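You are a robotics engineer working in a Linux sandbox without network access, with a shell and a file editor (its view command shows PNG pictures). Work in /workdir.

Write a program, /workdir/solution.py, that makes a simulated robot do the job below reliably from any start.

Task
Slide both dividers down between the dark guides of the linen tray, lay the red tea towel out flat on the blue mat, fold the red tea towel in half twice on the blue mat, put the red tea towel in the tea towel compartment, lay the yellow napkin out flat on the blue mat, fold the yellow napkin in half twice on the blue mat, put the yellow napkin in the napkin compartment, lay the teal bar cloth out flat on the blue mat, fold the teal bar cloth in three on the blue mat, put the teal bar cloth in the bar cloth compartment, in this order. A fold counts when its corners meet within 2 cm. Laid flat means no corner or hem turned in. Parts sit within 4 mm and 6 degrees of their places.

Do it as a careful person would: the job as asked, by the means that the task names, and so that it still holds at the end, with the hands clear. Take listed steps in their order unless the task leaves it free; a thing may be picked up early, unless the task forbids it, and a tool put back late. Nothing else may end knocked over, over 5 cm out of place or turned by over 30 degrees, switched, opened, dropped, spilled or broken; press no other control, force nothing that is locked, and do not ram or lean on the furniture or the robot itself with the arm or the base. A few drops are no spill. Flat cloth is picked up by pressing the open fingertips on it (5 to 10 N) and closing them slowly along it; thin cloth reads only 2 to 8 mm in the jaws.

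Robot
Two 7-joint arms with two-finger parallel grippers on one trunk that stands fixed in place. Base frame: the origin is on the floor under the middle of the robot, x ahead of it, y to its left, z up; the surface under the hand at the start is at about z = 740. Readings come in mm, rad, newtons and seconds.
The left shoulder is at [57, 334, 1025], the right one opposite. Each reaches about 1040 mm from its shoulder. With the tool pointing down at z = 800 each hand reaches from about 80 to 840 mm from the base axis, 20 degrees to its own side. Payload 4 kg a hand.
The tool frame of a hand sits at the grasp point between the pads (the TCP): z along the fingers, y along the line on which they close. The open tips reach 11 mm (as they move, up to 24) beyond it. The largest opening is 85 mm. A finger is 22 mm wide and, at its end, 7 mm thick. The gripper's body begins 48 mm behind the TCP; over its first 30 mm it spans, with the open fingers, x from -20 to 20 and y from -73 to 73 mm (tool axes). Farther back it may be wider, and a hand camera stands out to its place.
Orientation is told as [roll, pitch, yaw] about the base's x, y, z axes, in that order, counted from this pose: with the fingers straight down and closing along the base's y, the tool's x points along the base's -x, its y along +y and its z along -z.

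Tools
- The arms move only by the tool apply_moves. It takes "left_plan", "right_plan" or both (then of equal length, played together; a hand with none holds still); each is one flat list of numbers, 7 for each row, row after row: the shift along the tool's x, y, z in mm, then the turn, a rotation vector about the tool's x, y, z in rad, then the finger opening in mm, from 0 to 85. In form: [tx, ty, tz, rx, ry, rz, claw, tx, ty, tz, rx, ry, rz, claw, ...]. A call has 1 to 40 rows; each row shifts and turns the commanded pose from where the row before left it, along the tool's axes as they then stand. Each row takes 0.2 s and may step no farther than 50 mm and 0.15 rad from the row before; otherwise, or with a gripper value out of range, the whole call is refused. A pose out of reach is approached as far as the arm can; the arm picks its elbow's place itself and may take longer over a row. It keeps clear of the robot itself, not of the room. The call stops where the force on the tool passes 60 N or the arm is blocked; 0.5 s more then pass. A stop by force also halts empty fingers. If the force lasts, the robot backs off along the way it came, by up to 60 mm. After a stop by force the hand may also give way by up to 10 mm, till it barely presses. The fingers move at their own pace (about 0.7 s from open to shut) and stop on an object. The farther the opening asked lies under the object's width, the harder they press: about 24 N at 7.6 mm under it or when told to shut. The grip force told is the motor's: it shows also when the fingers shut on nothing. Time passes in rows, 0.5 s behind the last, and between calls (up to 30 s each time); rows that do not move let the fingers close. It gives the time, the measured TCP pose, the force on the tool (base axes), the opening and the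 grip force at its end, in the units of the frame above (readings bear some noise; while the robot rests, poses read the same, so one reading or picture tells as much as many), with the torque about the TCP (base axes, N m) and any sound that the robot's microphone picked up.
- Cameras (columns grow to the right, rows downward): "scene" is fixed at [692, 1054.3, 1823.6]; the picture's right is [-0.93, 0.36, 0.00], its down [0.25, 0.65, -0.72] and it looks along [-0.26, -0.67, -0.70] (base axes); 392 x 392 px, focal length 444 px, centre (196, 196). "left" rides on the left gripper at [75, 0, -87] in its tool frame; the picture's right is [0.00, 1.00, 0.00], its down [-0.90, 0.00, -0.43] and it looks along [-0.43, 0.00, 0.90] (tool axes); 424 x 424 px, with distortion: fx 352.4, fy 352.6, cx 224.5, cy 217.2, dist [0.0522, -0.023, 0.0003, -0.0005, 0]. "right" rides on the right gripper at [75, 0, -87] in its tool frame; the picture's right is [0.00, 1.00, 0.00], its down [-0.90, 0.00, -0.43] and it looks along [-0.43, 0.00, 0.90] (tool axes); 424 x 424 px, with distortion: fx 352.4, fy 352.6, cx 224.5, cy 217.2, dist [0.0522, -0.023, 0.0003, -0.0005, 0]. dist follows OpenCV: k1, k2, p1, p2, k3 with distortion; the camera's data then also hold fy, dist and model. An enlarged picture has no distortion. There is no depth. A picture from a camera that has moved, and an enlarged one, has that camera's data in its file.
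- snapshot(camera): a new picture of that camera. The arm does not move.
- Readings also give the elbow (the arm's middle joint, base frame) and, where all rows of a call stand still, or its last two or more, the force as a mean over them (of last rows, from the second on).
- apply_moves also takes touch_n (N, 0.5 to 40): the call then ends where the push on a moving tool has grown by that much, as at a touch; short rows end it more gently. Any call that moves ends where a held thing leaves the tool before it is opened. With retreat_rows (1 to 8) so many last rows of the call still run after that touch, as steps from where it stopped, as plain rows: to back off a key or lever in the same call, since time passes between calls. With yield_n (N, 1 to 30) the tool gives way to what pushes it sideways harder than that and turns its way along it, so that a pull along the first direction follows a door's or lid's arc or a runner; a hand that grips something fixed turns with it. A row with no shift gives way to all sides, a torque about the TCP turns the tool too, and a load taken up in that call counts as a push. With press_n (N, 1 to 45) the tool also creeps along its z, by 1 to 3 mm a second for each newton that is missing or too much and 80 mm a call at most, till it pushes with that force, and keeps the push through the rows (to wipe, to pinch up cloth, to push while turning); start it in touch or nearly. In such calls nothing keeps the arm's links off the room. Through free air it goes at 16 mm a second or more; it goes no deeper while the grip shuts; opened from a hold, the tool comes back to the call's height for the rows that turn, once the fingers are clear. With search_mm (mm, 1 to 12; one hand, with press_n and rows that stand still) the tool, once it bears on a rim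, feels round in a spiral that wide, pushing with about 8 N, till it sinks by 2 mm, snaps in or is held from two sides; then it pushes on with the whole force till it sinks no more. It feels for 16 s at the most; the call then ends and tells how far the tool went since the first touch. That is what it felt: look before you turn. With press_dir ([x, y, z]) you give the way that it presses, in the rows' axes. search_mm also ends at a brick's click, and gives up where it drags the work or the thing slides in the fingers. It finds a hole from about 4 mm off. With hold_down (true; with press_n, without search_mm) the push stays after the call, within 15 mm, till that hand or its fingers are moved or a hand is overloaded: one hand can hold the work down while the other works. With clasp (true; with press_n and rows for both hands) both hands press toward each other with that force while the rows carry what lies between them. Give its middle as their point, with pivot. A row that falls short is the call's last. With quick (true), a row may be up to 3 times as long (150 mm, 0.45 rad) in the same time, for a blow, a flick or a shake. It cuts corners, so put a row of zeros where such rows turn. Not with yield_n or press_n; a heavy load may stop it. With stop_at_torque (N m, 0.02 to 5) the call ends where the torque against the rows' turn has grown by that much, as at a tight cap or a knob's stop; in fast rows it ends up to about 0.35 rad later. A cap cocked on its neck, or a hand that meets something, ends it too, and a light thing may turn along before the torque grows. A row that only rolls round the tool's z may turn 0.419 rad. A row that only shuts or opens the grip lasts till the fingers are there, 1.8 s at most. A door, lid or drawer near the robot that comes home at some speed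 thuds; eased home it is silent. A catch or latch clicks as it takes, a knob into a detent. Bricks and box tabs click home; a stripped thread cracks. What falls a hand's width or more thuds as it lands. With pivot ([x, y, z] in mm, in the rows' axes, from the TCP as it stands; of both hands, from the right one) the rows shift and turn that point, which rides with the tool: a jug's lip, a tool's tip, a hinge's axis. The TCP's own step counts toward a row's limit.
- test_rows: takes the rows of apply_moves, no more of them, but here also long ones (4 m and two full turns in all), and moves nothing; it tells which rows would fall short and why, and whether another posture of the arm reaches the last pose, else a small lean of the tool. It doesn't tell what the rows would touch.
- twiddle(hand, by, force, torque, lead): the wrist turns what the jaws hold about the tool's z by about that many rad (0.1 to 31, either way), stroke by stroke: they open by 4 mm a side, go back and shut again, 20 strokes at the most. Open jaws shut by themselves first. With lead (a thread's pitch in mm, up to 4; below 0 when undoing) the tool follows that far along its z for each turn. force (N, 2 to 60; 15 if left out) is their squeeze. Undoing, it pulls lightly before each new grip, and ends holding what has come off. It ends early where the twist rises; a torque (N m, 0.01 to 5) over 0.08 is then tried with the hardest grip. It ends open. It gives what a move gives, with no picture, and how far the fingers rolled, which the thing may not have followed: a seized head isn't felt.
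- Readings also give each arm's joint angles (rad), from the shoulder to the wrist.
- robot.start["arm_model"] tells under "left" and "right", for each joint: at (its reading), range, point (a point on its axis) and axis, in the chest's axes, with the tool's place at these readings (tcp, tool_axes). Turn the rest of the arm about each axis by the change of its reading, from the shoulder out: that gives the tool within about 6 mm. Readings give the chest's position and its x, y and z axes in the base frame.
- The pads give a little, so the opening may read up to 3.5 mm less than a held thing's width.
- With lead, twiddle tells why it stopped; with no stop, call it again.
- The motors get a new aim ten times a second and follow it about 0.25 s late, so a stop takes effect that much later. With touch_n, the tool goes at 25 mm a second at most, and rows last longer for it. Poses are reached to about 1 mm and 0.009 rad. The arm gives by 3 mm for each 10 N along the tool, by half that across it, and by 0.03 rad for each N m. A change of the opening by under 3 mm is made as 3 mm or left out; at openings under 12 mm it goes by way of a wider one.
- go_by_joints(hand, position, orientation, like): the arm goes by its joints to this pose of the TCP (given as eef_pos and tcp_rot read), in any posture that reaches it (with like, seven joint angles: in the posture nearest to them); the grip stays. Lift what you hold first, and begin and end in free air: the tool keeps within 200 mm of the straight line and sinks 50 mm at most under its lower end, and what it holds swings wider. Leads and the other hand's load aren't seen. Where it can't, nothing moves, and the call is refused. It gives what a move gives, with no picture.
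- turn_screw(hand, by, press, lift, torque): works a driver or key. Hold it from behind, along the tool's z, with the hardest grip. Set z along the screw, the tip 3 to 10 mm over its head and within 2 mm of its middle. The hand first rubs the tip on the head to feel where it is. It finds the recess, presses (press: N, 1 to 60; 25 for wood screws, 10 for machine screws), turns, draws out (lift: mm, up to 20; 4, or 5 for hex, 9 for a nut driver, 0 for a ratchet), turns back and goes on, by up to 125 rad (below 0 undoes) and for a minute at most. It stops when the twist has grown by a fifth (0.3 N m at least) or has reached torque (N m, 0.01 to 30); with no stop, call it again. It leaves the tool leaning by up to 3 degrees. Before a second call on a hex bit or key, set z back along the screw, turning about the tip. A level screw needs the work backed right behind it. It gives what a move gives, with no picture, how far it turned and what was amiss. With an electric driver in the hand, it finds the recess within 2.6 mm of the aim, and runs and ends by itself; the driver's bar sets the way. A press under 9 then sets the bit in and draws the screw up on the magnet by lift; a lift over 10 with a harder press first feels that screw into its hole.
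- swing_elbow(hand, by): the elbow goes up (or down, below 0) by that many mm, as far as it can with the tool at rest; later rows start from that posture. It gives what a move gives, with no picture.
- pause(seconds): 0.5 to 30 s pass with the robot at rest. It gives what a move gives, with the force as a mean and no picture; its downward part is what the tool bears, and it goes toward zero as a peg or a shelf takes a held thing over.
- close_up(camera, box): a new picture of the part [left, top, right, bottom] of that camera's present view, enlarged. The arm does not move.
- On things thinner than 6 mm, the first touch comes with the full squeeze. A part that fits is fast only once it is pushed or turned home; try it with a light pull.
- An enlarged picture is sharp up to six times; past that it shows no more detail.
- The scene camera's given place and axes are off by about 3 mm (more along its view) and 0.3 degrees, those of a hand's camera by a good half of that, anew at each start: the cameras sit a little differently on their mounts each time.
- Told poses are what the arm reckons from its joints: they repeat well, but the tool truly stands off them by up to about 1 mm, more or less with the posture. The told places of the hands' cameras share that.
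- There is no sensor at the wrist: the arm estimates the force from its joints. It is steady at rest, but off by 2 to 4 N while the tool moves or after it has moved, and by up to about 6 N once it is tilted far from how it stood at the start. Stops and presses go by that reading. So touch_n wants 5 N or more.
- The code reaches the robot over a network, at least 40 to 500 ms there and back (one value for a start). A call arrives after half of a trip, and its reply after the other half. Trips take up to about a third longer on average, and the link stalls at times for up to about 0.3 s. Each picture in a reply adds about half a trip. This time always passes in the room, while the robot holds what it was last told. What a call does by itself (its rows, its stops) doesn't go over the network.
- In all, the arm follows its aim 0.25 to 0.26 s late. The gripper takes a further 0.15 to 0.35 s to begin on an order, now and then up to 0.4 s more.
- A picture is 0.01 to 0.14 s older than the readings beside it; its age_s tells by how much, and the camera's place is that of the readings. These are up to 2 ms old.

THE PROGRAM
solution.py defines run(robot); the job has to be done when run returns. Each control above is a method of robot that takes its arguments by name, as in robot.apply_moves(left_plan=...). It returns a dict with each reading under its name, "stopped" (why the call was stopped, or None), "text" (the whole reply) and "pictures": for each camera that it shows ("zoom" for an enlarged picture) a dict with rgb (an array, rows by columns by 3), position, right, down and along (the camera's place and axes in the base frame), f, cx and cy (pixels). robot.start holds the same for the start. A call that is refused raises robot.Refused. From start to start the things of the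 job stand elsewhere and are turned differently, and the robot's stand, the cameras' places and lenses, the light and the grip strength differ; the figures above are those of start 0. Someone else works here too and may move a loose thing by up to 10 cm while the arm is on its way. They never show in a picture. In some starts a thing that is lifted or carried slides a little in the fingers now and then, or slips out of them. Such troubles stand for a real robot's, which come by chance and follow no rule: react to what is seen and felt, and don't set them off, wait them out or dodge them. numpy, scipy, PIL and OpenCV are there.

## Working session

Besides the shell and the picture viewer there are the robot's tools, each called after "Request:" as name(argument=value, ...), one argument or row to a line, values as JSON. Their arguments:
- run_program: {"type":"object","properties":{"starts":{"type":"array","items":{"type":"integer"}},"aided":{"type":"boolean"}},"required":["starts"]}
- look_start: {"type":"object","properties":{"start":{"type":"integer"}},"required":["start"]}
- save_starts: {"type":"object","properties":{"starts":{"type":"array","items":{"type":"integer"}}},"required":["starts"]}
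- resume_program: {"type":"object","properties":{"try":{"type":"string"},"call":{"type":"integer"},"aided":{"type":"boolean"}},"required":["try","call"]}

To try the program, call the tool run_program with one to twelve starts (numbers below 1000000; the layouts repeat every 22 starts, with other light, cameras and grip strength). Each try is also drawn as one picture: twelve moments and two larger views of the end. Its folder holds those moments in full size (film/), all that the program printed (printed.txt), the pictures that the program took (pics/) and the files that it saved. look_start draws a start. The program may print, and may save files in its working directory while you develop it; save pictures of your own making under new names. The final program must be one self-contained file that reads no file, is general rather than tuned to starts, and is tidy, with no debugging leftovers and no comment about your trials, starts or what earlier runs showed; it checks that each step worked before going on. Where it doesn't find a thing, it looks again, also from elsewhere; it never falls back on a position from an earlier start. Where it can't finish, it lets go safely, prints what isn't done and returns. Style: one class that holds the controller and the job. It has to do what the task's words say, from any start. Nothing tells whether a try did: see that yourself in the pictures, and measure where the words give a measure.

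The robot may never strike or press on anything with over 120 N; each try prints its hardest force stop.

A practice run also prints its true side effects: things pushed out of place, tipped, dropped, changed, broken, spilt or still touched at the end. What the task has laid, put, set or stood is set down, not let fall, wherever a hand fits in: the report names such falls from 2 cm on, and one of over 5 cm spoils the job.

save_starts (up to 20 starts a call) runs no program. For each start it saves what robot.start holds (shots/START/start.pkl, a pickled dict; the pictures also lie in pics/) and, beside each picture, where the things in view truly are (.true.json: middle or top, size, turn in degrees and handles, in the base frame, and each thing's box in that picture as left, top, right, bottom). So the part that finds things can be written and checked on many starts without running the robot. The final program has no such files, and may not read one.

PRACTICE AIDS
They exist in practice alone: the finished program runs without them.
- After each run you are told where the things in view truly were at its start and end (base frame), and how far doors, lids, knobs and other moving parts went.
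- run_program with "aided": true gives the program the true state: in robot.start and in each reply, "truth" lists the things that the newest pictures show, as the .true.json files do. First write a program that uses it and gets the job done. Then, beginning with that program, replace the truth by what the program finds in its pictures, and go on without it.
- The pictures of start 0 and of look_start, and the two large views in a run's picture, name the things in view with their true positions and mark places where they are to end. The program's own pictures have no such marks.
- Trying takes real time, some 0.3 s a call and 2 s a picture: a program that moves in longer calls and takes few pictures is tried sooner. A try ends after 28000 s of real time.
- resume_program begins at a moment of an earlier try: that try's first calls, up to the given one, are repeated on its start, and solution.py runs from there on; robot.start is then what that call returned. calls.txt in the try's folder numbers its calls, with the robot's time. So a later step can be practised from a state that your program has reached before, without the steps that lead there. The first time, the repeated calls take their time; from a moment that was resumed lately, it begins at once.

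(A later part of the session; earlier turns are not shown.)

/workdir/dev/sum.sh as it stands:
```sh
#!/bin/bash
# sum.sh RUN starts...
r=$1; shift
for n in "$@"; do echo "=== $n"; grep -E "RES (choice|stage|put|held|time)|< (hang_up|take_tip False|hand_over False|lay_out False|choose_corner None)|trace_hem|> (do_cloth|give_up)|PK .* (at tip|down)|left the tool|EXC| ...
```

Request:
run_program(
  starts=[104,107,108,109,110,112,113,114,115,117,118,119],
  aided=true,
)

```text
start 104: the program ran to its end; ended at 716 s after 341 calls; force stops 0; side effects: none; picture: runs/063_start104/film.png
truly, at the start (base frame, mm): bamboo divider middle [720.0, -79.0, 766.0], turned -80.0 degrees; bamboo divider middle [769.0, -70.0, 766.0], turned -80.0 degrees; red tea towel middle [630.0, 439.0, 759.0], its own corners [[723.0, 472.0, 741.0], [761.0, 417.0, 748.0], [679.0, 350.0, 741.0], [535.0, 507.0, 741.0]], 24% lying open; blue mat top [440.0, 10.0, 742.0], turned -90.0 degrees; tea towel compartment top [676.0, -410.0, 748.0], turned -90.0 degrees; yellow napkin middle [354.0, 381.0, 757.0], its own corners [[361.0, 461.0, 741.0], [305.0, 335.0, 741.0], [363.0, 280.0, 774.0], [408.0, 455.0, 741.0]], 27% lying open; napkin compartment top [495.0, -410.0, 748.0], turned -90.0 degrees; teal bar cloth middle [737.0, 158.0, 763.0], its own corners [[810.0, 166.0, 743.0], [731.0, 94.0, 745.0], [802.0, 139.0, 779.0], [681.0, 274.0, 743.0]], 27% lying open; bar cloth compartment top [344.0, -410.0, 748.0], turned -90.0 degrees; bamboo linen tray middle [525.0, -410.0, 764.0], turned -90.0 degrees; divider rest middle [745.0, -74.0, 750.0], turned -80.0 degrees
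truly, at the end (base frame, mm): bamboo divider middle [585.0, -408.0, 768.0], turned -90.0 degrees; bamboo divider middle [405.0, -408.0, 768.0], turned -90.0 degrees; red tea towel middle [660.0, -392.0, 752.0], its own corners [[589.0, -464.0, 766.0], [589.0, -470.0, 757.0], [589.0, -502.0, 751.0], [590.0, -500.0, 749.0]], 27% lying open; blue mat top [440.0, 10.0, 742.0], turned -90.0 degrees; tea towel compartment top [676.0, -410.0, 748.0], turned -90.0 degrees; yellow napkin middle [429.0, 137.0, 750.0], its own corners [[453.0, -50.0, 743.0], [351.0, 190.0, 744.0], [371.0, 138.0, 743.0], [425.0, 105.0, 743.0]], 32% lying open; napkin compartment top [495.0, -410.0, 748.0], turned -90.0 degrees; teal bar cloth middle [737.0, 158.0, 763.0], its own corners [[810.0, 166.0, 743.0], [731.0, 94.0, 745.0], [802.0, 139.0, 779.0], [681.0, 274.0, 743.0]], 27% lying open; bar cloth compartment top [344.0, -410.0, 748.0], turned -90.0 degrees; bamboo linen tray middle [525.0, -410.0, 764.0], turned -90.0 degrees

start 107: the program ran to its end; ended at 657 s after 397 calls; force stops 0; side effects: none; picture: runs/063_start107/film.png
truly, at the start (base frame, mm): bamboo divider middle [652.0, -52.0, 766.0], turned -97.0 degrees; bamboo divider middle [701.0, -58.0, 766.0], turned -97.0 degrees; red tea towel middle [604.0, 455.0, 758.0], its own corners [[697.0, 488.0, 741.0], [721.0, 436.0, 744.0], [644.0, 395.0, 748.0], [477.0, 509.0, 741.0]], 23% lying open; blue mat top [390.0, 10.0, 742.0], turned -90.0 degrees; tea towel compartment top [626.0, -410.0, 748.0], turned -90.0 degrees; yellow napkin middle [326.0, 436.0, 758.0], its own corners [[318.0, 515.0, 741.0], [278.0, 405.0, 742.0], [304.0, 337.0, 742.0], [399.0, 526.0, 742.0]], 30% lying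 open; napkin compartment top [445.0, -410.0, 748.0], turned -90.0 degrees; teal bar cloth middle [719.0, 178.0, 763.0], its own corners [[791.0, 170.0, 744.0], [694.0, 100.0, 745.0], [762.0, 143.0, 773.0], [674.0, 292.0, 743.0]], 30% lying open; bar cloth compartment top [294.0, -410.0, 748.0], turned -90.0 degrees; divider rest middle [677.0, -55.0, 750.0], turned -97.0 degrees; bamboo linen tray middle [475.0, -410.0, 764.0], turned -90.0 degrees
truly, at the end (base frame, mm): bamboo divider middle [535.0, -407.0, 768.0], turned 90.0 degrees; bamboo divider middle [354.0, -406.0, 768.0], turned 90.0 degrees; red tea towel middle [604.0, 455.0, 758.0], its own corners [[697.0, 488.0, 741.0], [721.0, 436.0, 744.0], [644.0, 395.0, 748.0], [477.0, 509.0, 741.0]], 23% lying open; blue mat top [390.0, 10.0, 742.0], turned -90.0 degrees; tea towel compartment top [626.0, -409.0, 748.0], turned -90.0 degrees; yellow napkin middle [370.0, 54.0, 743.0], its own corners [[512.0, -72.0, 743.0], [240.0, -91.0, 743.0], [228.0, 184.0, 743.0], [503.0, 192.0, 743.0]], 98% lying open; napkin compartment top [445.0, -408.0, 748.0], turned -90.0 degrees; teal bar cloth middle [719.0, 178.0, 763.0], its own corners [[791.0, 170.0, 744.0], [694.0, 100.0, 745.0], [762.0, 143.0, 773.0], [674.0, 292.0, 743.0]], 30% lying open; bar cloth compartment top [294.0, -407.0, 748.0], turned -90.0 degrees; bamboo linen tray middle [475.0, -408.0, 764.0], turned -90.0 degrees
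EXC Refused('it found no way there; nothing moved')

start 108: the program ran to its end; ended at 913 s after 388 calls; force stops 0; side effects: none; picture: runs/063_start108/film.png
truly, at the start (base frame, mm): bamboo divider middle [722.0, -53.0, 766.0], turned -66.0 degrees; bamboo divider middle [768.0, -33.0, 766.0], turned -66.0 degrees; red tea towel middle [632.0, 439.0, 759.0], its own corners [[719.0, 462.0, 741.0], [743.0, 404.0, 741.0], [679.0, 342.0, 741.0], [538.0, 476.0, 763.0]], 23% lying open; blue mat top [440.0, 10.0, 742.0], turned -90.0 degrees; tea towel compartment top [676.0, -410.0, 748.0], turned -90.0 degrees; yellow napkin middle [354.0, 432.0, 756.0], its own corners [[344.0, 520.0, 741.0], [296.0, 396.0, 742.0], [372.0, 316.0, 759.0], [412.0, 474.0, 741.0]], 33% lying open; napkin compartment top [495.0, -410.0, 748.0], turned -90.0 degrees; teal bar cloth middle [711.0, 174.0, 763.0], its own corners [[775.0, 189.0, 743.0], [706.0, 115.0, 743.0], [775.0, 168.0, 782.0], [655.0, 276.0, 743.0]], 26% lying open; bar cloth compartment top [344.0, -410.0, 748.0], turned -90.0 degrees; bamboo linen tray middle [525.0, -410.0, 764.0], turned -90.0 degrees
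truly, at the end (base frame, mm): bamboo divider middle [586.0, -408.0, 768.0], turned -90.0 degrees; bamboo divider middle [405.0, -408.0, 768.0], turned 90.0 degrees; red tea towel middle [676.0, -395.0, 755.0], its own corners [[600.0, -472.0, 749.0], [607.0, -479.0, 750.0], [611.0, -501.0, 750.0], [646.0, -486.0, 749.0]], 27% lying open; blue mat top [440.0, 10.0, 742.0], turned -90.0 degrees; tea towel compartment top [676.0, -410.0, 748.0], turned -90.0 degrees; yellow napkin middle [354.0, 432.0, 756.0], its own corners [[344.0, 520.0, 741.0], [296.0, 396.0, 742.0], [372.0, 316.0, 759.0], [412.0, 474.0, 741.0]], 33% lying open; napkin compartment top [495.0, -410.0, 748.0], turned -90.0 degrees; teal bar cloth middle [711.0, 174.0, 763.0], its own corners [[775.0, 189.0, 743.0], [706.0, 115.0, 743.0], [775.0, 168.0, 782.0], [655.0, 276.0, 743.0]], 26% lying open; bar cloth compartment top [344.0, -410.0, 748.0], turned -90.0 degrees; bamboo linen tray middle [525.0, -410.0, 764.0], turned -90.0 degrees

start 109: the program ran to its end; ended at 575 s after 276 calls; force stops 0; side effects: linen tray is still touched; table napkin is still touched; picture: runs/063_start109/film.png
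truly, at the start (base frame, mm): bamboo divider middle [725.0, -66.0, 766.0], turned -110.0 degrees; bamboo divider middle [772.0, -83.0, 766.0], turned -110.0 degrees; red tea towel middle [671.0, 401.0, 759.0], its own corners [[761.0, 451.0, 741.0], [792.0, 397.0, 741.0], [717.0, 306.0, 763.0], [531.0, 425.0, 741.0]], 26% lying open; blue mat top [440.0, 10.0, 742.0], turned -90.0 degrees; tea towel compartment top [676.0, -410.0, 748.0], turned -90.0 degrees; yellow napkin middle [389.0, 371.0, 756.0], its own corners [[362.0, 441.0, 741.0], [320.0, 310.0, 748.0], [397.0, 317.0, 771.0], [429.0, 441.0, 742.0]], 29% lying open; napkin compartment top [495.0, -410.0, 748.0], turned -90.0 degrees; teal bar cloth middle [732.0, 177.0, 763.0], its own corners [[790.0, 198.0, 743.0], [723.0, 120.0, 743.0], [797.0, 173.0, 754.0], [692.0, 289.0, 746.0]], 26% lying open; bar cloth compartment top [344.0, -410.0, 748.0], turned -90.0 degrees; divider rest middle [748.0, -74.0, 750.0], turned -110.0 degrees; bamboo linen tray middle [525.0, -410.0, 764.0], turned -90.0 degrees
truly, at the end (base frame, mm): bamboo divider middle [586.0, -407.0, 768.0], turned -90.0 degrees; bamboo divider middle [405.0, -406.0, 768.0], turned -90.0 degrees; red tea towel middle [671.0, 401.0, 759.0], its own corners [[761.0, 451.0, 741.0], [792.0, 397.0, 741.0], [717.0, 306.0, 763.0], [531.0, 425.0, 741.0]], 26% lying open; blue mat top [440.0, 10.0, 742.0], turned -90.0 degrees; tea towel compartment top [676.0, -409.0, 748.0], turned -90.0 degrees; yellow napkin middle [330.0, 5.0, 746.0], its own corners [[260.0, -49.0, 747.0], [279.0, -43.0, 746.0], [232.0, -17.0, 741.0], [231.0, -17.0, 742.0]], 26% lying open; napkin compartment top [495.0, -408.0, 748.0], turned -90.0 degrees; teal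 bar cloth middle [732.0, 177.0, 763.0], its own corners [[790.0, 198.0, 743.0], [723.0, 120.0, 743.0], [797.0, 173.0, 754.0], [692.0, 289.0, 746.0]], 26% lying open; bar cloth compartment top [344.0, -408.0, 748.0], turned -90.0 degrees; divider rest middle [748.0, -74.0, 750.0], turned -110.0 degrees; bamboo linen tray middle [525.0, -408.0, 764.0], turned -90.0 degrees
EXC Refused('row 1 steps farther than a row can; nothing moved')

start 110: the program ran to its end; ended at 901 s after 390 calls; force stops 0; side effects: none; picture: runs/063_start110/film.png
truly, at the start (base frame, mm): bamboo divider middle [712.0, -68.0, 766.0], turned -89.0 degrees; bamboo divider middle [762.0, -67.0, 766.0], turned -89.0 degrees; red tea towel middle [656.0, 425.0, 757.0], its own corners [[727.0, 494.0, 741.0], [773.0, 451.0, 748.0], [735.0, 358.0, 741.0], [573.0, 442.0, 745.0]], 23% lying open; blue mat top [440.0, 10.0, 742.0], turned -90.0 degrees; tea towel compartment top [676.0, -410.0, 748.0], turned -90.0 degrees; yellow napkin middle [392.0, 437.0, 756.0], its own corners [[359.0, 529.0, 741.0], [352.0, 403.0, 742.0], [441.0, 320.0, 741.0], [436.0, 550.0, 741.0]], 37% lying open; napkin compartment top [495.0, -410.0, 748.0], turned -90.0 degrees; teal bar cloth middle [699.0, 153.0, 764.0], its own corners [[766.0, 145.0, 744.0], [678.0, 99.0, 745.0], [760.0, 136.0, 763.0], [671.0, 265.0, 743.0]], 26% lying open; bar cloth compartment top [344.0, -410.0, 748.0], turned -90.0 degrees; bamboo linen tray middle [525.0, -410.0, 764.0], turned -90.0 degrees; divider rest middle [737.0, -68.0, 750.0], turned -89.0 degrees
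truly, at the end (base frame, mm): bamboo divider middle [585.0, -407.0, 768.0], turned -90.0 degrees; bamboo divider middle [404.0, -407.0, 768.0], turned -90.0 degrees; red tea towel middle [654.0, -352.0, 759.0], its own corners [[589.0, -339.0, 770.0], [589.0, -360.0, 762.0], [577.0, -364.0, 812.0], [576.0, -361.0, 804.0]], 16% lying open; blue mat top [440.0, 10.0, 742.0], turned -90.0 degrees; tea towel compartment top [676.0, -409.0, 748.0], turned -90.0 degrees; yellow napkin middle [392.0, 437.0, 756.0], its own corners [[359.0, 529.0, 741.0], [352.0, 403.0, 742.0], [441.0, 320.0, 741.0], [436.0, 550.0, 741.0]], 37% lying open; napkin compartment top [495.0, -409.0, 748.0], turned -90.0 degrees; teal bar cloth middle [699.0, 153.0, 764.0], its own corners [[766.0, 145.0, 744.0], [678.0, 99.0, 745.0], [760.0, 135.0, 762.0], [668.0, 265.0, 743.0]], 26% lying open; bar cloth compartment top [344.0, -408.0, 748.0], turned -90.0 degrees; bamboo linen tray middle [525.0, -409.0, 764.0], turned -90.0 degrees

start 112: the program ran to its end; ended at 761 s after 423 calls; force stops 0; side effects: none; picture: runs/063_start112/film.png
truly, at the start (base frame, mm): bamboo divider middle [711.0, -56.0, 766.0], turned -65.0 degrees; bamboo divider middle [757.0, -36.0, 766.0], turned -65.0 degrees; red tea towel middle [654.0, 419.0, 755.0], its own corners [[726.0, 487.0, 741.0], [770.0, 435.0, 741.0], [736.0, 329.0, 741.0], [550.0, 465.0, 743.0]], 25% lying open; blue mat top [440.0, 10.0, 742.0], turned -90.0 degrees; tea towel compartment top [676.0, -410.0, 748.0], turned -90.0 degrees; yellow napkin middle [379.0, 402.0, 758.0], its own corners [[377.0, 485.0, 741.0], [338.0, 364.0, 742.0], [397.0, 299.0, 754.0], [420.0, 491.0, 741.0]], 28% lying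 open; napkin compartment top [495.0, -410.0, 748.0], turned -90.0 degrees; teal bar cloth middle [728.0, 152.0, 765.0], its own corners [[793.0, 160.0, 744.0], [719.0, 97.0, 745.0], [790.0, 155.0, 766.0], [673.0, 250.0, 743.0]], 24% lying open; bar cloth compartment top [344.0, -410.0, 748.0], turned -90.0 degrees; divider rest middle [734.0, -46.0, 750.0], turned -65.0 degrees; bamboo linen tray middle [525.0, -410.0, 764.0], turned -90.0 degrees
truly, at the end (base frame, mm): bamboo divider middle [585.0, -406.0, 768.0], turned -90.0 degrees; bamboo divider middle [405.0, -406.0, 768.0], turned -90.0 degrees; red tea towel middle [661.0, -391.0, 755.0], its own corners [[589.0, -492.0, 750.0], [598.0, -491.0, 751.0], [604.0, -490.0, 753.0], [602.0, -477.0, 755.0]], 26% lying open; blue mat top [440.0, 10.0, 742.0], turned -90.0 degrees; tea towel compartment top [676.0, -408.0, 748.0], turned -90.0 degrees; yellow napkin middle [379.0, 402.0, 758.0], its own corners [[377.0, 485.0, 741.0], [338.0, 364.0, 742.0], [397.0, 299.0, 754.0], [420.0, 491.0, 741.0]], 28% lying open; napkin compartment top [495.0, -408.0, 748.0], turned -90.0 degrees; teal bar cloth middle [728.0, 152.0, 765.0], its own corners [[793.0, 160.0, 744.0], [719.0, 97.0, 745.0], [790.0, 155.0, 767.0], [673.0, 250.0, 743.0]], 24% lying open; bar cloth compartment top [344.0, -407.0, 748.0], turned -90.0 degrees; bamboo linen tray middle [525.0, -408.0, 764.0], turned -90.0 degrees

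start 113: the program ran to its end; ended at 664 s after 371 calls; force stops 0; side effects: none; picture: runs/063_start113/film.png
truly, at the start (base frame, mm): bamboo divider middle [692.0, -176.0, 766.0], turned -81.0 degrees; bamboo divider middle [742.0, -169.0, 766.0], turned -81.0 degrees; red tea towel middle [683.0, 337.0, 759.0], its own corners [[765.0, 388.0, 741.0], [808.0, 344.0, 741.0], [750.0, 286.0, 741.0], [547.0, 354.0, 741.0]], 26% lying open; blue mat top [440.0, -90.0, 742.0], turned -90.0 degrees; tea towel compartment top [676.0, -510.0, 748.0], turned -90.0 degrees; yellow napkin middle [406.0, 322.0, 756.0], its own corners [[330.0, 390.0, 741.0], [383.0, 275.0, 743.0], [509.0, 236.0, 741.0], [401.0, 429.0, 742.0]], 36% lying open; napkin compartment top [495.0, -510.0, 748.0], turned -90.0 degrees; teal bar cloth middle [761.0, 68.0, 761.0], its own corners [[820.0, 79.0, 750.0], [759.0, -16.0, 745.0], [827.0, 65.0, 754.0], [681.0, 166.0, 743.0]], 25% lying open; bar cloth compartment top [344.0, -510.0, 748.0], turned -90.0 degrees; divider rest middle [717.0, -172.0, 750.0], turned -81.0 degrees; bamboo linen tray middle [525.0, -510.0, 764.0], turned -90.0 degrees
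truly, at the end (base frame, mm): bamboo divider middle [586.0, -508.0, 768.0], turned 90.0 degrees; bamboo divider middle [405.0, -508.0, 768.0], turned 90.0 degrees; red tea towel middle [412.0, -128.0, 761.0], its own corners [[461.0, -127.0, 747.0], [465.0, -142.0, 752.0], [435.0, -53.0, 743.0], [470.0, -143.0, 743.0]], 16% lying open; blue mat top [440.0, -90.0, 742.0], turned -90.0 degrees; tea towel compartment top [676.0, -510.0, 748.0], turned -90.0 degrees; yellow napkin middle [487.0, -465.0, 754.0], its own corners [[422.0, -535.0, 749.0], [419.0, -515.0, 754.0], [417.0, -519.0, 749.0], [425.0, -519.0, 750.0]], 25% lying open; napkin compartment top [495.0, -509.0, 748.0], turned -90.0 degrees; teal bar cloth middle [761.0, 68.0, 761.0], its own corners [[820.0, 79.0, 750.0], [759.0, -16.0, 745.0], [827.0, 65.0, 754.0], [681.0, 166.0, 743.0]], 25% lying open; bar cloth compartment top [344.0, -509.0, 748.0], turned -90.0 degrees; bamboo linen tray middle [525.0, -509.0, 764.0], turned -90.0 degrees

start 114: the program ran to its end; ended at 292 s after 144 calls; force stops 0; side effects: none; picture: runs/063_start114/film.png
truly, at the start (base frame, mm): bamboo divider middle [699.0, -155.0, 766.0], turned -109.0 degrees; bamboo divider middle [747.0, -171.0, 766.0], turned -109.0 degrees; red tea towel middle [635.0, 327.0, 758.0], its own corners [[724.0, 353.0, 741.0], [736.0, 281.0, 741.0], [690.0, 246.0, 743.0], [520.0, 373.0, 741.0]], 23% lying open; blue mat top [440.0, -90.0, 742.0], turned -90.0 degrees; tea towel compartment top [676.0, -510.0, 748.0], turned -90.0 degrees; yellow napkin middle [360.0, 354.0, 754.0], its own corners [[301.0, 429.0, 741.0], [333.0, 314.0, 742.0], [389.0, 319.0, 777.0], [365.0, 485.0, 741.0]],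 38% lying open; napkin compartment top [495.0, -510.0, 748.0], turned -90.0 degrees; teal bar cloth middle [730.0, 55.0, 764.0], its own corners [[795.0, 49.0, 744.0], [712.0, 0.0, 745.0], [790.0, 42.0, 764.0], [703.0, 166.0, 744.0]], 25% lying open; bar cloth compartment top [344.0, -510.0, 748.0], turned -90.0 degrees; divider rest middle [723.0, -163.0, 750.0], turned -109.0 degrees; bamboo linen tray middle [525.0, -510.0, 764.0], turned -90.0 degrees
truly, at the end (base frame, mm): bamboo divider middle [625.0, -505.0, 771.0], turned 91.0 degrees; bamboo divider middle [585.0, -508.0, 768.0], turned 90.0 degrees; red tea towel middle [635.0, 327.0, 758.0], its own corners [[724.0, 353.0, 741.0], [736.0, 281.0, 741.0], [690.0, 246.0, 743.0], [520.0, 373.0, 741.0]], 23% lying open; blue mat top [440.0, -90.0, 742.0], turned -90.0 degrees; yellow napkin middle [360.0, 354.0, 754.0], its own corners [[301.0, 429.0, 741.0], [333.0, 314.0, 742.0], [389.0, 319.0, 777.0], [365.0, 485.0, 741.0]], 38% lying open; napkin compartment top [495.0, -510.0, 748.0], turned -90.0 degrees; teal bar cloth middle [730.0, 55.0, 763.0], its own corners [[795.0, 49.0, 744.0], [712.0, 0.0, 745.0], [790.0, 43.0, 764.0], [703.0, 166.0, 744.0]], 25% lying open; bar cloth compartment top [344.0, -510.0, 748.0], turned -90.0 degrees; divider rest middle [724.0, -164.0, 750.0], turned -109.0 degrees
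EXC Stuck('a divider is not to be seen')

start 115: the program ran to its end; ended at 595 s after 312 calls; force stops 0; side effects: table napkin is still touched; picture: runs/063_start115/film.png
truly, at the start (base frame, mm): bamboo divider middle [714.0, -142.0, 766.0], turned -99.0 degrees; bamboo divider middle [763.0, -150.0, 766.0], turned -99.0 degrees; red tea towel middle [634.0, 351.0, 758.0], its own corners [[725.0, 367.0, 741.0], [753.0, 306.0, 741.0], [673.0, 256.0, 741.0], [524.0, 395.0, 741.0]], 24% lying open; blue mat top [440.0, -90.0, 742.0], turned -90.0 degrees; tea towel compartment top [676.0, -510.0, 748.0], turned -90.0 degrees; yellow napkin middle [363.0, 344.0, 756.0], its own corners [[308.0, 414.0, 741.0], [327.0, 292.0, 743.0], [379.0, 293.0, 763.0], [418.0, 431.0, 741.0]], 30% lying open; napkin compartment top [495.0, -510.0, 748.0], turned -90.0 degrees; teal bar cloth middle [735.0, 51.0, 767.0], its own corners [[800.0, 75.0, 743.0], [723.0, 1.0, 744.0], [797.0, 62.0, 783.0], [684.0, 157.0, 743.0]], 27% lying open; bar cloth compartment top [344.0, -510.0, 748.0], turned -90.0 degrees; bamboo linen tray middle [525.0, -510.0, 764.0], turned -90.0 degrees; divider rest middle [739.0, -146.0, 750.0], turned -99.0 degrees
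truly, at the end (base frame, mm): bamboo divider middle [586.0, -508.0, 768.0], turned 90.0 degrees; bamboo divider middle [405.0, -508.0, 768.0], turned -90.0 degrees; red tea towel middle [634.0, 351.0, 758.0], its own corners [[725.0, 367.0, 741.0], [753.0, 306.0, 741.0], [673.0, 256.0, 741.0], [524.0, 395.0, 741.0]], 24% lying open; blue mat top [440.0, -90.0, 742.0], turned -90.0 degrees; tea towel compartment top [676.0, -510.0, 748.0], turned -90.0 degrees; yellow napkin middle [291.0, -112.0, 747.0], its own corners [[201.0, -135.0, 730.0], [220.0, -151.0, 744.0], [221.0, -163.0, 745.0], [197.0, -130.0, 736.0]], 26% lying open; napkin compartment top [495.0, -510.0, 748.0], turned -90.0 degrees; teal bar cloth middle [731.0, 45.0, 763.0], its own corners [[800.0, 74.0, 743.0], [725.0, -5.0, 743.0], [789.0, 49.0, 785.0], [678.0, 157.0, 743.0]], 30% lying open; bar cloth compartment top [344.0, -510.0, 748.0], turned -90.0 degrees; bamboo linen tray middle [525.0, -510.0, 764.0], turned -90.0 degrees; divider rest middle [738.0, -146.0, 750.0], turned -100.0 degrees
EXC Refused('row 1 steps farther than a row can; nothing moved')

start 117: the program ran to its end; ended at 757 s after 399 calls; force stops 0; side effects: none; picture: runs/063_start117/film.png
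truly, at the start (base frame, mm): bamboo divider middle [719.0, -91.0, 766.0], turned -89.0 degrees; bamboo divider middle [769.0, -90.0, 766.0], turned -89.0 degrees; red tea towel middle [657.0, 391.0, 756.0], its own corners [[744.0, 446.0, 741.0], [776.0, 400.0, 747.0], [711.0, 297.0, 741.0], [520.0, 414.0, 741.0]], 26% lying open; blue mat top [490.0, -40.0, 742.0], turned -90.0 degrees; tea towel compartment top [726.0, -460.0, 748.0], turned -90.0 degrees; yellow napkin middle [386.0, 358.0, 754.0], its own corners [[361.0, 448.0, 741.0], [349.0, 323.0, 742.0], [443.0, 237.0, 741.0], [426.0, 473.0, 741.0]], 37% lying open; napkin compartment top [545.0, -460.0, 748.0], turned -90.0 degrees; teal bar cloth middle [806.0, 103.0, 762.0], its own corners [[868.0, 118.0, 743.0], [797.0, 29.0, 744.0], [870.0, 92.0, 747.0], [753.0, 225.0, 744.0]], 26% lying open; bar cloth compartment top [394.0, -460.0, 748.0], turned -90.0 degrees; bamboo linen tray middle [575.0, -460.0, 764.0], turned -90.0 degrees; divider rest middle [744.0, -90.0, 750.0], turned -89.0 degrees
truly, at the end (base frame, mm): bamboo divider middle [635.0, -458.0, 768.0], turned 90.0 degrees; bamboo divider middle [455.0, -458.0, 768.0], turned -90.0 degrees; red tea towel middle [657.0, 391.0, 756.0], its own corners [[744.0, 446.0, 741.0], [776.0, 400.0, 747.0], [711.0, 297.0, 741.0], [520.0, 414.0, 741.0]], 26% lying open; blue mat top [490.0, -40.0, 742.0], turned -90.0 degrees; tea towel compartment top [726.0, -460.0, 748.0], turned -90.0 degrees; yellow napkin middle [534.0, -406.0, 753.0], its own corners [[471.0, -474.0, 750.0], [465.0, -465.0, 749.0], [468.0, -465.0, 754.0], [474.0, -473.0, 752.0]], 26% lying open; napkin compartment top [545.0, -460.0, 748.0], turned -90.0 degrees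; teal bar cloth middle [805.0, 102.0, 761.0], its own corners [[868.0, 118.0, 743.0], [797.0, 29.0, 744.0], [870.0, 90.0, 747.0], [753.0, 225.0, 744.0]], 26% lying open; bar cloth compartment top [394.0, -460.0, 748.0], turned -90.0 degrees; bamboo linen tray middle [575.0, -460.0, 764.0], turned -90.0 degrees

start 118: the program ran to its end; ended at 722 s after 330 calls; force stops 0; side effects: none; picture: runs/063_start118/film.png
truly, at the start (base frame, mm): bamboo divider middle [677.0, -122.0, 766.0], turned -85.0 degrees; bamboo divider middle [727.0, -117.0, 766.0], turned -85.0 degrees; red tea towel middle [688.0, 349.0, 758.0], its own corners [[763.0, 408.0, 741.0], [805.0, 365.0, 745.0], [734.0, 302.0, 754.0], [554.0, 365.0, 741.0]], 25% lying open; blue mat top [440.0, -40.0, 742.0], turned -90.0 degrees; tea towel compartment top [676.0, -460.0, 748.0], turned -90.0 degrees; yellow napkin middle [404.0, 351.0, 757.0], its own corners [[381.0, 439.0, 741.0], [351.0, 309.0, 742.0], [431.0, 243.0, 742.0], [447.0, 455.0, 742.0]], 33% lying open; napkin compartment top [495.0, -460.0, 748.0], turned -90.0 degrees; teal bar cloth middle [732.0, 127.0, 763.0], its own corners [[790.0, 148.0, 743.0], [723.0, 70.0, 743.0], [797.0, 123.0, 754.0], [692.0, 239.0, 746.0]], 26% lying open; bar cloth compartment top [344.0, -460.0, 748.0], turned -90.0 degrees; bamboo linen tray middle [525.0, -460.0, 764.0], turned -90.0 degrees; divider rest middle [702.0, -120.0, 750.0], turned -85.0 degrees
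truly, at the end (base frame, mm): bamboo divider middle [586.0, -456.0, 768.0], turned 90.0 degrees; bamboo divider middle [404.0, -457.0, 768.0], turned 90.0 degrees; red tea towel middle [677.0, -440.0, 756.0], its own corners [[589.0, -368.0, 749.0], [608.0, -532.0, 754.0], [609.0, -566.0, 754.0], [618.0, -563.0, 752.0]], 29% lying open; blue mat top [440.0, -40.0, 742.0], turned -90.0 degrees; tea towel compartment top [676.0, -457.0, 748.0], turned -90.0 degrees; yellow napkin middle [404.0, 351.0, 757.0], its own corners [[381.0, 439.0, 741.0], [351.0, 309.0, 742.0], [431.0, 243.0, 741.0], [447.0, 455.0, 742.0]], 33% lying open; napkin compartment top [495.0, -458.0, 748.0], turned -90.0 degrees; teal bar cloth middle [732.0, 127.0, 763.0], its own corners [[790.0, 148.0, 743.0], [723.0, 70.0, 743.0], [797.0, 123.0, 754.0], [692.0, 239.0, 746.0]], 26% lying open; bar cloth compartment top [344.0, -458.0, 748.0], turned -90.0 degrees; bamboo linen tray middle [525.0, -458.0, 764.0], turned -90.0 degrees

start 119: the program ran to its end; ended at 1172 s after 549 calls; force stops 0; side effects: none; picture: runs/063_start119/film.png
truly, at the start (base frame, mm): bamboo divider middle [666.0, -57.0, 766.0], turned -90.0 degrees; bamboo divider middle [716.0, -57.0, 766.0], turned -90.0 degrees; red tea towel middle [699.0, 417.0, 757.0], its own corners [[768.0, 482.0, 741.0], [818.0, 433.0, 756.0], [770.0, 337.0, 741.0], [578.0, 388.0, 747.0]], 23% lying open; blue mat top [440.0, 10.0, 742.0], turned -90.0 degrees; tea towel compartment top [676.0, -410.0, 748.0], turned -90.0 degrees; yellow napkin middle [418.0, 394.0, 755.0], its own corners [[353.0, 459.0, 741.0], [391.0, 345.0, 742.0], [505.0, 291.0, 741.0], [457.0, 522.0, 741.0]], 38% lying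 open; napkin compartment top [495.0, -410.0, 748.0], turned -90.0 degrees; teal bar cloth middle [738.0, 157.0, 761.0], its own corners [[797.0, 169.0, 753.0], [738.0, 80.0, 747.0], [804.0, 144.0, 747.0], [667.0, 253.0, 744.0]], 26% lying open; bar cloth compartment top [344.0, -410.0, 748.0], turned -90.0 degrees; divider rest middle [691.0, -57.0, 750.0], turned -90.0 degrees; bamboo linen tray middle [525.0, -410.0, 764.0], turned -90.0 degrees
truly, at the end (base frame, mm): bamboo divider middle [585.0, -408.0, 768.0], turned 90.0 degrees; bamboo divider middle [404.0, -408.0, 768.0], turned -90.0 degrees; red tea towel middle [425.0, 15.0, 760.0], its own corners [[463.0, 75.0, 747.0], [437.0, 101.0, 743.0], [466.0, 37.0, 743.0], [366.0, -9.0, 743.0]], 19% lying open; blue mat top [440.0, 10.0, 742.0], turned -90.0 degrees; tea towel compartment top [676.0, -410.0, 748.0], turned -90.0 degrees; yellow napkin middle [477.0, -349.0, 753.0], its own corners [[407.0, -394.0, 749.0], [434.0, -412.0, 766.0], [408.0, -417.0, 749.0], [407.0, -416.0, 749.0]], 27% lying open; napkin compartment top [495.0, -409.0, 748.0], turned -90.0 degrees; teal bar cloth middle [738.0, 157.0, 761.0], its own corners [[797.0, 169.0, 753.0], [738.0, 80.0, 747.0], [804.0, 144.0, 747.0], [667.0, 253.0, 744.0]], 26% lying open; bar cloth compartment top [344.0, -409.0, 748.0], turned -90.0 degrees; bamboo linen tray middle [525.0, -409.0, 764.0], turned -90.0 degrees
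```

```bash
cd /workdir; dev/sum.sh 063 104 107 108 109 110 112
```

```text
=== 104
93 156 > do_cloth red
103 179 < hang_up left
115 193 RES choice {roll: 0.28, slant: 0.56, cost: 0.89, risk: 0.10, sure: True}
120 206 PK 1 take_tip at tip r w38.1 c1 [14, 8, -22] 
124 215 > trace_hem left red [273.00, 412.00] 26 1.11
142 296 < trace_hem 273.00
145 303 > trace_hem right red [412.00] 26 0.55
156 344 < trace_hem 412.00
164 359 PK 3 lay_out down l w2.0 c0 [17, -1, -16] r w2.0 c3 [23, 5, -18] 
169 368 RES stage red 0 (0.98, 749.0, [[559, 231, 743], [285, 227, 743], [286, -186, 743], [563, -180, 747]]) pairs [274. 274. 277. 277.] spread 498.0
181 394 RES stage red 1 (0.51, 756.0, [[322, 242, 743], [321, 242, 745], [319, -175, 745], [323, -170, 743]]) pairs [1. 1. 6. 6.] spread 417.0
199 423 RES held left 2.4 24.0
209 440 RES stage red 2 (0.27, 765.0, [[313, -148, 747], [316, -150, 746], [324, -172, 745], [327, -167, 743]]) pairs [4. 4. 6. 6.] spread 26.0
219 460 RES stage red 2 (0.27, 764.0, [[313, -66, 747], [316, -68, 746], [323, -90, 745], [326, -85, 743]]) pairs [4. 4. 6. 6.] spread 26.0
238 490 RES held right 4.1 23.3
246 508 RES put red -2.46 [-7.3  12.77] 0.70 (0.27, 766.0, [[589, -464, 766], [589, -470, 757], [589, -502, 751], [590, -500, 749]]) spread 38.0
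246 508 > do_cloth yellow
256 529 < hang_up left
280 560 RES choice {roll: 0.42, slant: 0.35, cost: 2.02, risk: 0.00, sure: False}
285 570 PK 12 take_tip at tip r w37.6 c2 [17, -1, -28] 
305 602 RES choice {roll: -0.28, slant: 0.75, cost: 1.04, risk: 0.00, sure: True}
310 612 PK 13 take_tip at tip l w38.4 c0 [25, -1, -21] 
314 623 > trace_hem right yellow [275.00] 26 1.30
325 679 < trace_hem 275.00
327 683 LEFT THE TOOL
327 683 < lay_out False
327 683 > give_up_hold
337 704 RES stage yellow none (0.32, 777.0, [[453, -50, 743], [351, 190, 744], [371, 138, 743], [425, 105, 743]]) pairs [158.  56.  56.  63.] spread 261.0
341 716 RES time up
=== 107
99 172 > do_cloth yellow
109 193 < hang_up left
129 217 RES choice {roll: -0.14, slant: 0.97, cost: 1.85, risk: 0.25, sure: False}
134 230 PK 1 take_tip at tip r w38.5 c1 [17, -18, 2] 
166 281 RES choice {roll: 0.14, slant: 0.68, cost: 1.93, risk: 0.45, sure: False}
171 293 PK 2 take_tip at tip l w38.5 c3 [18, 0, -19] 
207 346 RES choice {roll: 0.14, slant: 0.78, cost: 2.17, risk: 0.10, sure: False}
212 359 PK 3 take_tip at tip r w38.5 c1 [22, -4, -21] 
256 428 RES choice {roll: 0.00, slant: 0.89, cost: 0.87, risk: 0.00, sure: True}
261 437 PK 4 take_tip at tip l w38.1 c3 [19, -3, -10] 
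265 448 > trace_hem right yellow [275.00] 26 1.44
275 481 < trace_hem 275.00
281 495 PK 6 lay_out down l w1.8 c3 [17, 1, -8] r w1.8 c0 [14, 0, -25] 
286 503 RES stage yellow 0 (0.98, 750.0, [[512, -72, 743], [240, -91, 743], [228, 184, 743], [503, 192, 743]]) pairs [264. 273. 275. 264.] spread 386.0
289 507 > give_up_hold [left, right]
299 520 RES stage yellow 0 (0.98, 750.0, [[512, -72, 743], [240, -91, 743], [228, 184, 743], [503, 192, 743]]) pairs [264. 273. 275. 264.] spread 386.0
302 525 > give_up_hold [left, right]
312 539 RES stage yellow 0 (0.98, 750.0, [[512, -72, 743], [240, -91, 743], [228, 184, 743], [503, 192, 743]]) pairs [264. 273. 275. 264.] spread 386.0
315 543 > give_up_hold [left, right]
325 557 RES stage yellow 0 (0.98, 750.0, [[512, -72, 743], [240, -91, 743], [228, 184, 743], [503, 192, 743]]) pairs [264. 273. 275. 264.] spread 386.0
327 560 > give_up_hold [left, right]
337 574 RES stage yellow 0 (0.98, 750.0, [[512, -72, 743], [240, -91, 743], [228, 184, 743], [503, 192, 743]]) pairs [264. 273. 275. 264.] spread 386.0
340 579 > give_up_hold [left, right]
350 592 RES stage yellow 0 (0.98, 750.0, [[512, -72, 743], [240, -91, 743], [228, 184, 743], [503, 192, 743]]) pairs [264. 273. 275. 264.] spread 386.0
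352 595 > give_up_hold [left, right]
362 608 RES stage yellow 0 (0.98, 750.0, [[512, -72, 743], [240, -91, 743], [228, 184, 743], [503, 192, 743]]) pairs [264. 273. 275. 264.] spread 386.0
364 612 > give_up_hold [left, right]
374 624 RES stage yellow 0 (0.98, 750.0, [[512, -72, 743], [240, -91, 743], [228, 184, 743], [503, 192, 743]]) pairs [264. 273. 275. 264.] spread 386.0
376 628 > give_up_hold [left, right]
386 641 RES stage yellow 0 (0.98, 750.0, [[512, -72, 743], [240, -91, 743], [228, 184, 743], [503, 192, 743]]) pairs [264. 273. 275. 264.] spread 386.0
388 644 > give_up_hold [left, right]
397 657 REFUSED go_by_joints it found no way there; nothing moved
397 657 EXC Traceback (most recent call last):
=== 108
155 332 > do_cloth red
165 362 < hang_up left
215 443 > give_up_hold
225 464 RES stage red none (0.21, 804.0, [[472, -61, 744], [362, 12, 743], [387, 51, 748], [505, 86, 745]]) pairs [132.  46.  46. 123.] spread 161.0
236 497 < hang_up left
252 520 RES choice {roll: 0.14, slant: 0.28, cost: 1.00, risk: 0.15, sure: True}
257 530 PK 1 take_tip at tip r w37.4 c1 [19, 1, -22] 
261 542 > trace_hem left red [273.00, 412.00] 26 0.83
281 644 < trace_hem 273.00
284 653 > trace_hem right red [412.00] 26 0.55
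296 710 < trace_hem 412.00
303 726 PK 3 lay_out down l w2.2 c0 [20, -1, -26] r w1.4 c3 [-2, 0, -15] 
308 736 RES stage red 0 (0.98, 754.0, [[562, 251, 743], [290, 242, 743], [306, -172, 743], [575, -155, 743]]) pairs [272. 272. 270. 270.] spread 494.0
320 768 RES stage red 1 (0.5, 763.0, [[321, 247, 750], [320, 243, 748], [318, -170, 763], [333, -163, 756]]) pairs [ 4.  4. 17. 17.] spread 417.0
338 805 RES held left 2.5 36.1
348 825 RES stage red 2 (0.27, 765.0, [[292, -147, 748], [310, -156, 752], [319, -171, 760], [333, -163, 754]]) pairs [20. 17. 16. 16.] spread 44.0
358 849 RES stage red 2 (0.28, 765.0, [[293, -65, 747], [311, -74, 752], [320, -89, 760], [334, -82, 754]]) pairs [20. 17. 16. 16.] spread 44.0
377 888 RES held right 3.6 35.4
385 909 RES put red -10.61 [-6.93  7.61] 0.83 (0.27, 767.0, [[600, -472, 749], [607, -479, 750], [611, -501, 750], [646, -486, 749]]) spread 48.0
385 909 > do_cloth yellow
388 912 RES time up
=== 109
95 185 > do_cloth yellow
105 213 < hang_up left
133 258 RES choice {roll: -0.28, slant: 0.56, cost: 0.89, risk: 0.00, sure: True}
138 268 PK 1 take_tip at tip r w38.1 c2 [20, -2, -14] 
142 279 > trace_hem left yellow [275.00] 26 1.11
153 328 < trace_hem 275.00
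159 341 PK 3 lay_out down l w1.6 c1 [15, 0, -25] r w1.6 c2 [17, 0, -14] 
164 350 RES stage yellow 0 (0.97, 748.0, [[293, 216, 743], [566, 194, 743], [552, -70, 743], [280, -57, 743]]) pairs [273. 264. 264. 272.] spread 386.0
176 380 RES stage yellow 1 (0.5, 758.0, [[328, 204, 743], [327, 197, 743], [321, -70, 743], [321, -72, 744]]) pairs [7. 7. 2. 2.] spread 276.0
194 416 RES held left 1.9 42.8
204 433 RES stage yellow 2 (0.26, 762.0, [[338, -76, 751], [329, -62, 747], [333, -69, 743], [333, -71, 744]]) pairs [7. 8. 2. 2.] spread 17.0
223 470 RES held right 1.6 42.3
228 480 RES stage yellow 2 (0.27, 767.0, [[314, -72, 750], [313, -55, 748], [289, -57, 743], [288, -58, 744]]) pairs [17. 17.  1.  1.] spread 30.0
247 516 RES held right 1.9 42.0
253 527 RES stage yellow 2 (0.27, 774.0, [[284, -62, 749], [304, -56, 746], [257, -37, 743], [255, -38, 744]]) pairs [21. 21.  2.  2.] spread 52.0
276 574 REFUSED apply_moves row 1 steps farther than a row can; nothing moved
276 574 EXC Traceback (most recent call last):
=== 110
93 167 > do_cloth red
107 200 < hang_up left
131 230 RES choice {roll: -0.14, slant: 0.38, cost: 0.94, risk: 0.25, sure: False}
136 241 PK 1 take_tip at tip r w38.1 c0 [22, -16, 5] 
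160 284 RES choice {roll: 0.00, slant: 0.39, cost: 1.05, risk: 0.00, sure: True}
165 294 PK 2 take_tip at tip l w38.4 c2 [20, -9, -18] 
169 304 > trace_hem right red [273.00, 412.00] 26 0.94
174 315 LEFT THE TOOL
191 396 < trace_hem 273.00
194 404 > trace_hem left red [412.00] 26 0.55
211 487 > trace_hem left red [412.00] 46 0.25
220 523 < trace_hem 412.00
227 538 PK 4 lay_out down l w1.9 c0 [56, -6, -21] r w1.6 c3 [22, -9, -9] 
232 546 RES stage red none (0.95, 761.0, [[565, 257, 761], [309, 261, 742], [297, -148, 743], [571, -142, 751]]) pairs [256. 256. 274. 274.] spread 486.0
243 586 < hang_up left
251 594 RES choice {roll: -0.42, slant: 0.79, cost: 1.24, risk: 0.00, sure: True}
256 603 PK 5 take_tip at tip r w37.5 c2 [17, -6, -14] 
260 614 > trace_hem left red [273.00, 412.00] 26 1.34
271 655 < trace_hem 412.00
277 669 PK 7 lay_out down l w1.6 c1 [27, 5, -13] r w1.6 c2 [12, 1, -17] 
282 677 RES stage red 0 (0.98, 750.0, [[277, 241, 743], [551, 231, 743], [550, -173, 743], [278, -173, 746]]) pairs [274. 274. 272. 272.] spread 496.0
294 706 RES stage red 1 (0.5, 759.0, [[319, 248, 743], [322, 243, 743], [327, -172, 743], [317, -166, 745]]) pairs [ 6.  6. 12. 12.] spread 420.0
313 740 RES held left 2.5 27.2
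323 758 RES stage red 2 (0.26, 763.0, [[315, -175, 752], [317, -166, 753], [328, -175, 743], [318, -171, 743]]) pairs [ 5.  5. 11.  5.] spread 14.0
333 779 RES stage red 2 (0.27, 766.0, [[321, -105, 757], [304, -75, 758], [327, -109, 743], [317, -104, 743]]) pairs [ 4. 32.  7.  4.] spread 41.0
343 798 RES stage red 2 (0.27, 766.0, [[321, -105, 757], [304, -75, 758], [327, -108, 743], [317, -103, 743]]) pairs [ 4. 31.  7.  4.] spread 40.0
353 818 RES stage red 2 (0.27, 766.0, [[319, -91, 757], [303, -61, 758], [325, -94, 743], [315, -89, 743]]) pairs [ 4. 30.  7.  4.] spread 40.0
373 851 RES held right 4.0 27.9
376 863 > give_up_hold [right]
383 874 RES stage red none (0.16, 812.0, [[589, -339, 770], [589, -360, 762], [577, -364, 812], [576, -361, 804]]) pairs [21. 13.  3.  3.] spread 28.0
390 901 RES time up
=== 112
113 193 > do_cloth red
125 224 < hang_up left
145 246 RES choice {roll: 0.60, slant: 0.44, cost: 2.82, risk: 0.60, sure: False}
150 259 PK 1 take_tip at tip r w38.1 c1 [20, -17, 40] 
152 262 < take_tip False
172 285 RES choice {roll: -0.42, slant: 0.53, cost: 1.96, risk: 0.25, sure: False}
177 296 PK 2 take_tip at tip r w38.1 c1 [20, -3, -27] 
209 345 RES choice {roll: -0.14, slant: 0.08, cost: 2.37, risk: 0.15, sure: False}
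214 359 PK 3 take_tip at tip l w38.1 c2 [12, 3, -64] 
255 426 RES choice {roll: -0.00, slant: 0.59, cost: 0.63, risk: 0.35, sure: False}
260 440 PK 4 take_tip at tip r w38.4 c0 [17, 10, 11] 
262 444 < take_tip False
262 444 > give_up_hold
272 463 RES stage red none (0.17, 799.0, [[427, 50, 743], [371, 16, 743], [461, 14, 775], [494, 97, 743]]) pairs [50. 66. 50. 82.] spread 147.0
283 495 < hang_up left
311 528 RES choice {roll: -0.28, slant: 0.75, cost: 1.59, risk: 0.00, sure: True}
316 542 PK 5 take_tip at tip r w38.1 c0 [19, -1, -16] 
320 552 > trace_hem left red [273.00, 412.00] 26 1.30
332 602 < trace_hem 412.00
338 616 PK 7 lay_out down l w2.0 c3 [7, 0, -30] r w1.7 c0 [16, 0, -16] 
343 622 RES stage red 0 (0.98, 751.0, [[550, -176, 743], [281, -173, 743], [287, 242, 743], [563, 226, 743]]) pairs [269. 269. 276. 276.] spread 494.0
355 649 RES stage red 1 (0.49, 766.0, [[326, -171, 744], [334, -171, 745], [319, 243, 745], [320, 241, 743]]) pairs [8. 8. 2. 2.] spread 414.0
373 677 RES held left 2.5 26.5
383 693 RES stage red 2 (0.26, 774.0, [[330, -171, 743], [337, -172, 744], [338, -173, 746], [325, -163, 749]]) pairs [7. 1. 1. 9.] spread 16.0
393 712 RES stage red 2 (0.26, 774.0, [[331, -88, 743], [338, -89, 745], [338, -89, 746], [325, -79, 749]]) pairs [ 7.  0.  0. 11.] spread 16.0
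412 740 RES held right 3.9 26.7
420 759 RES put red -8.44 [-17.8  -25.01] 0.54 (0.26, 795.0, [[589, -492, 750], [598, -491, 751], [604, -490, 753], [602, -477, 755]]) spread 20.0
420 759 > do_cloth yellow
423 761 RES time up
```

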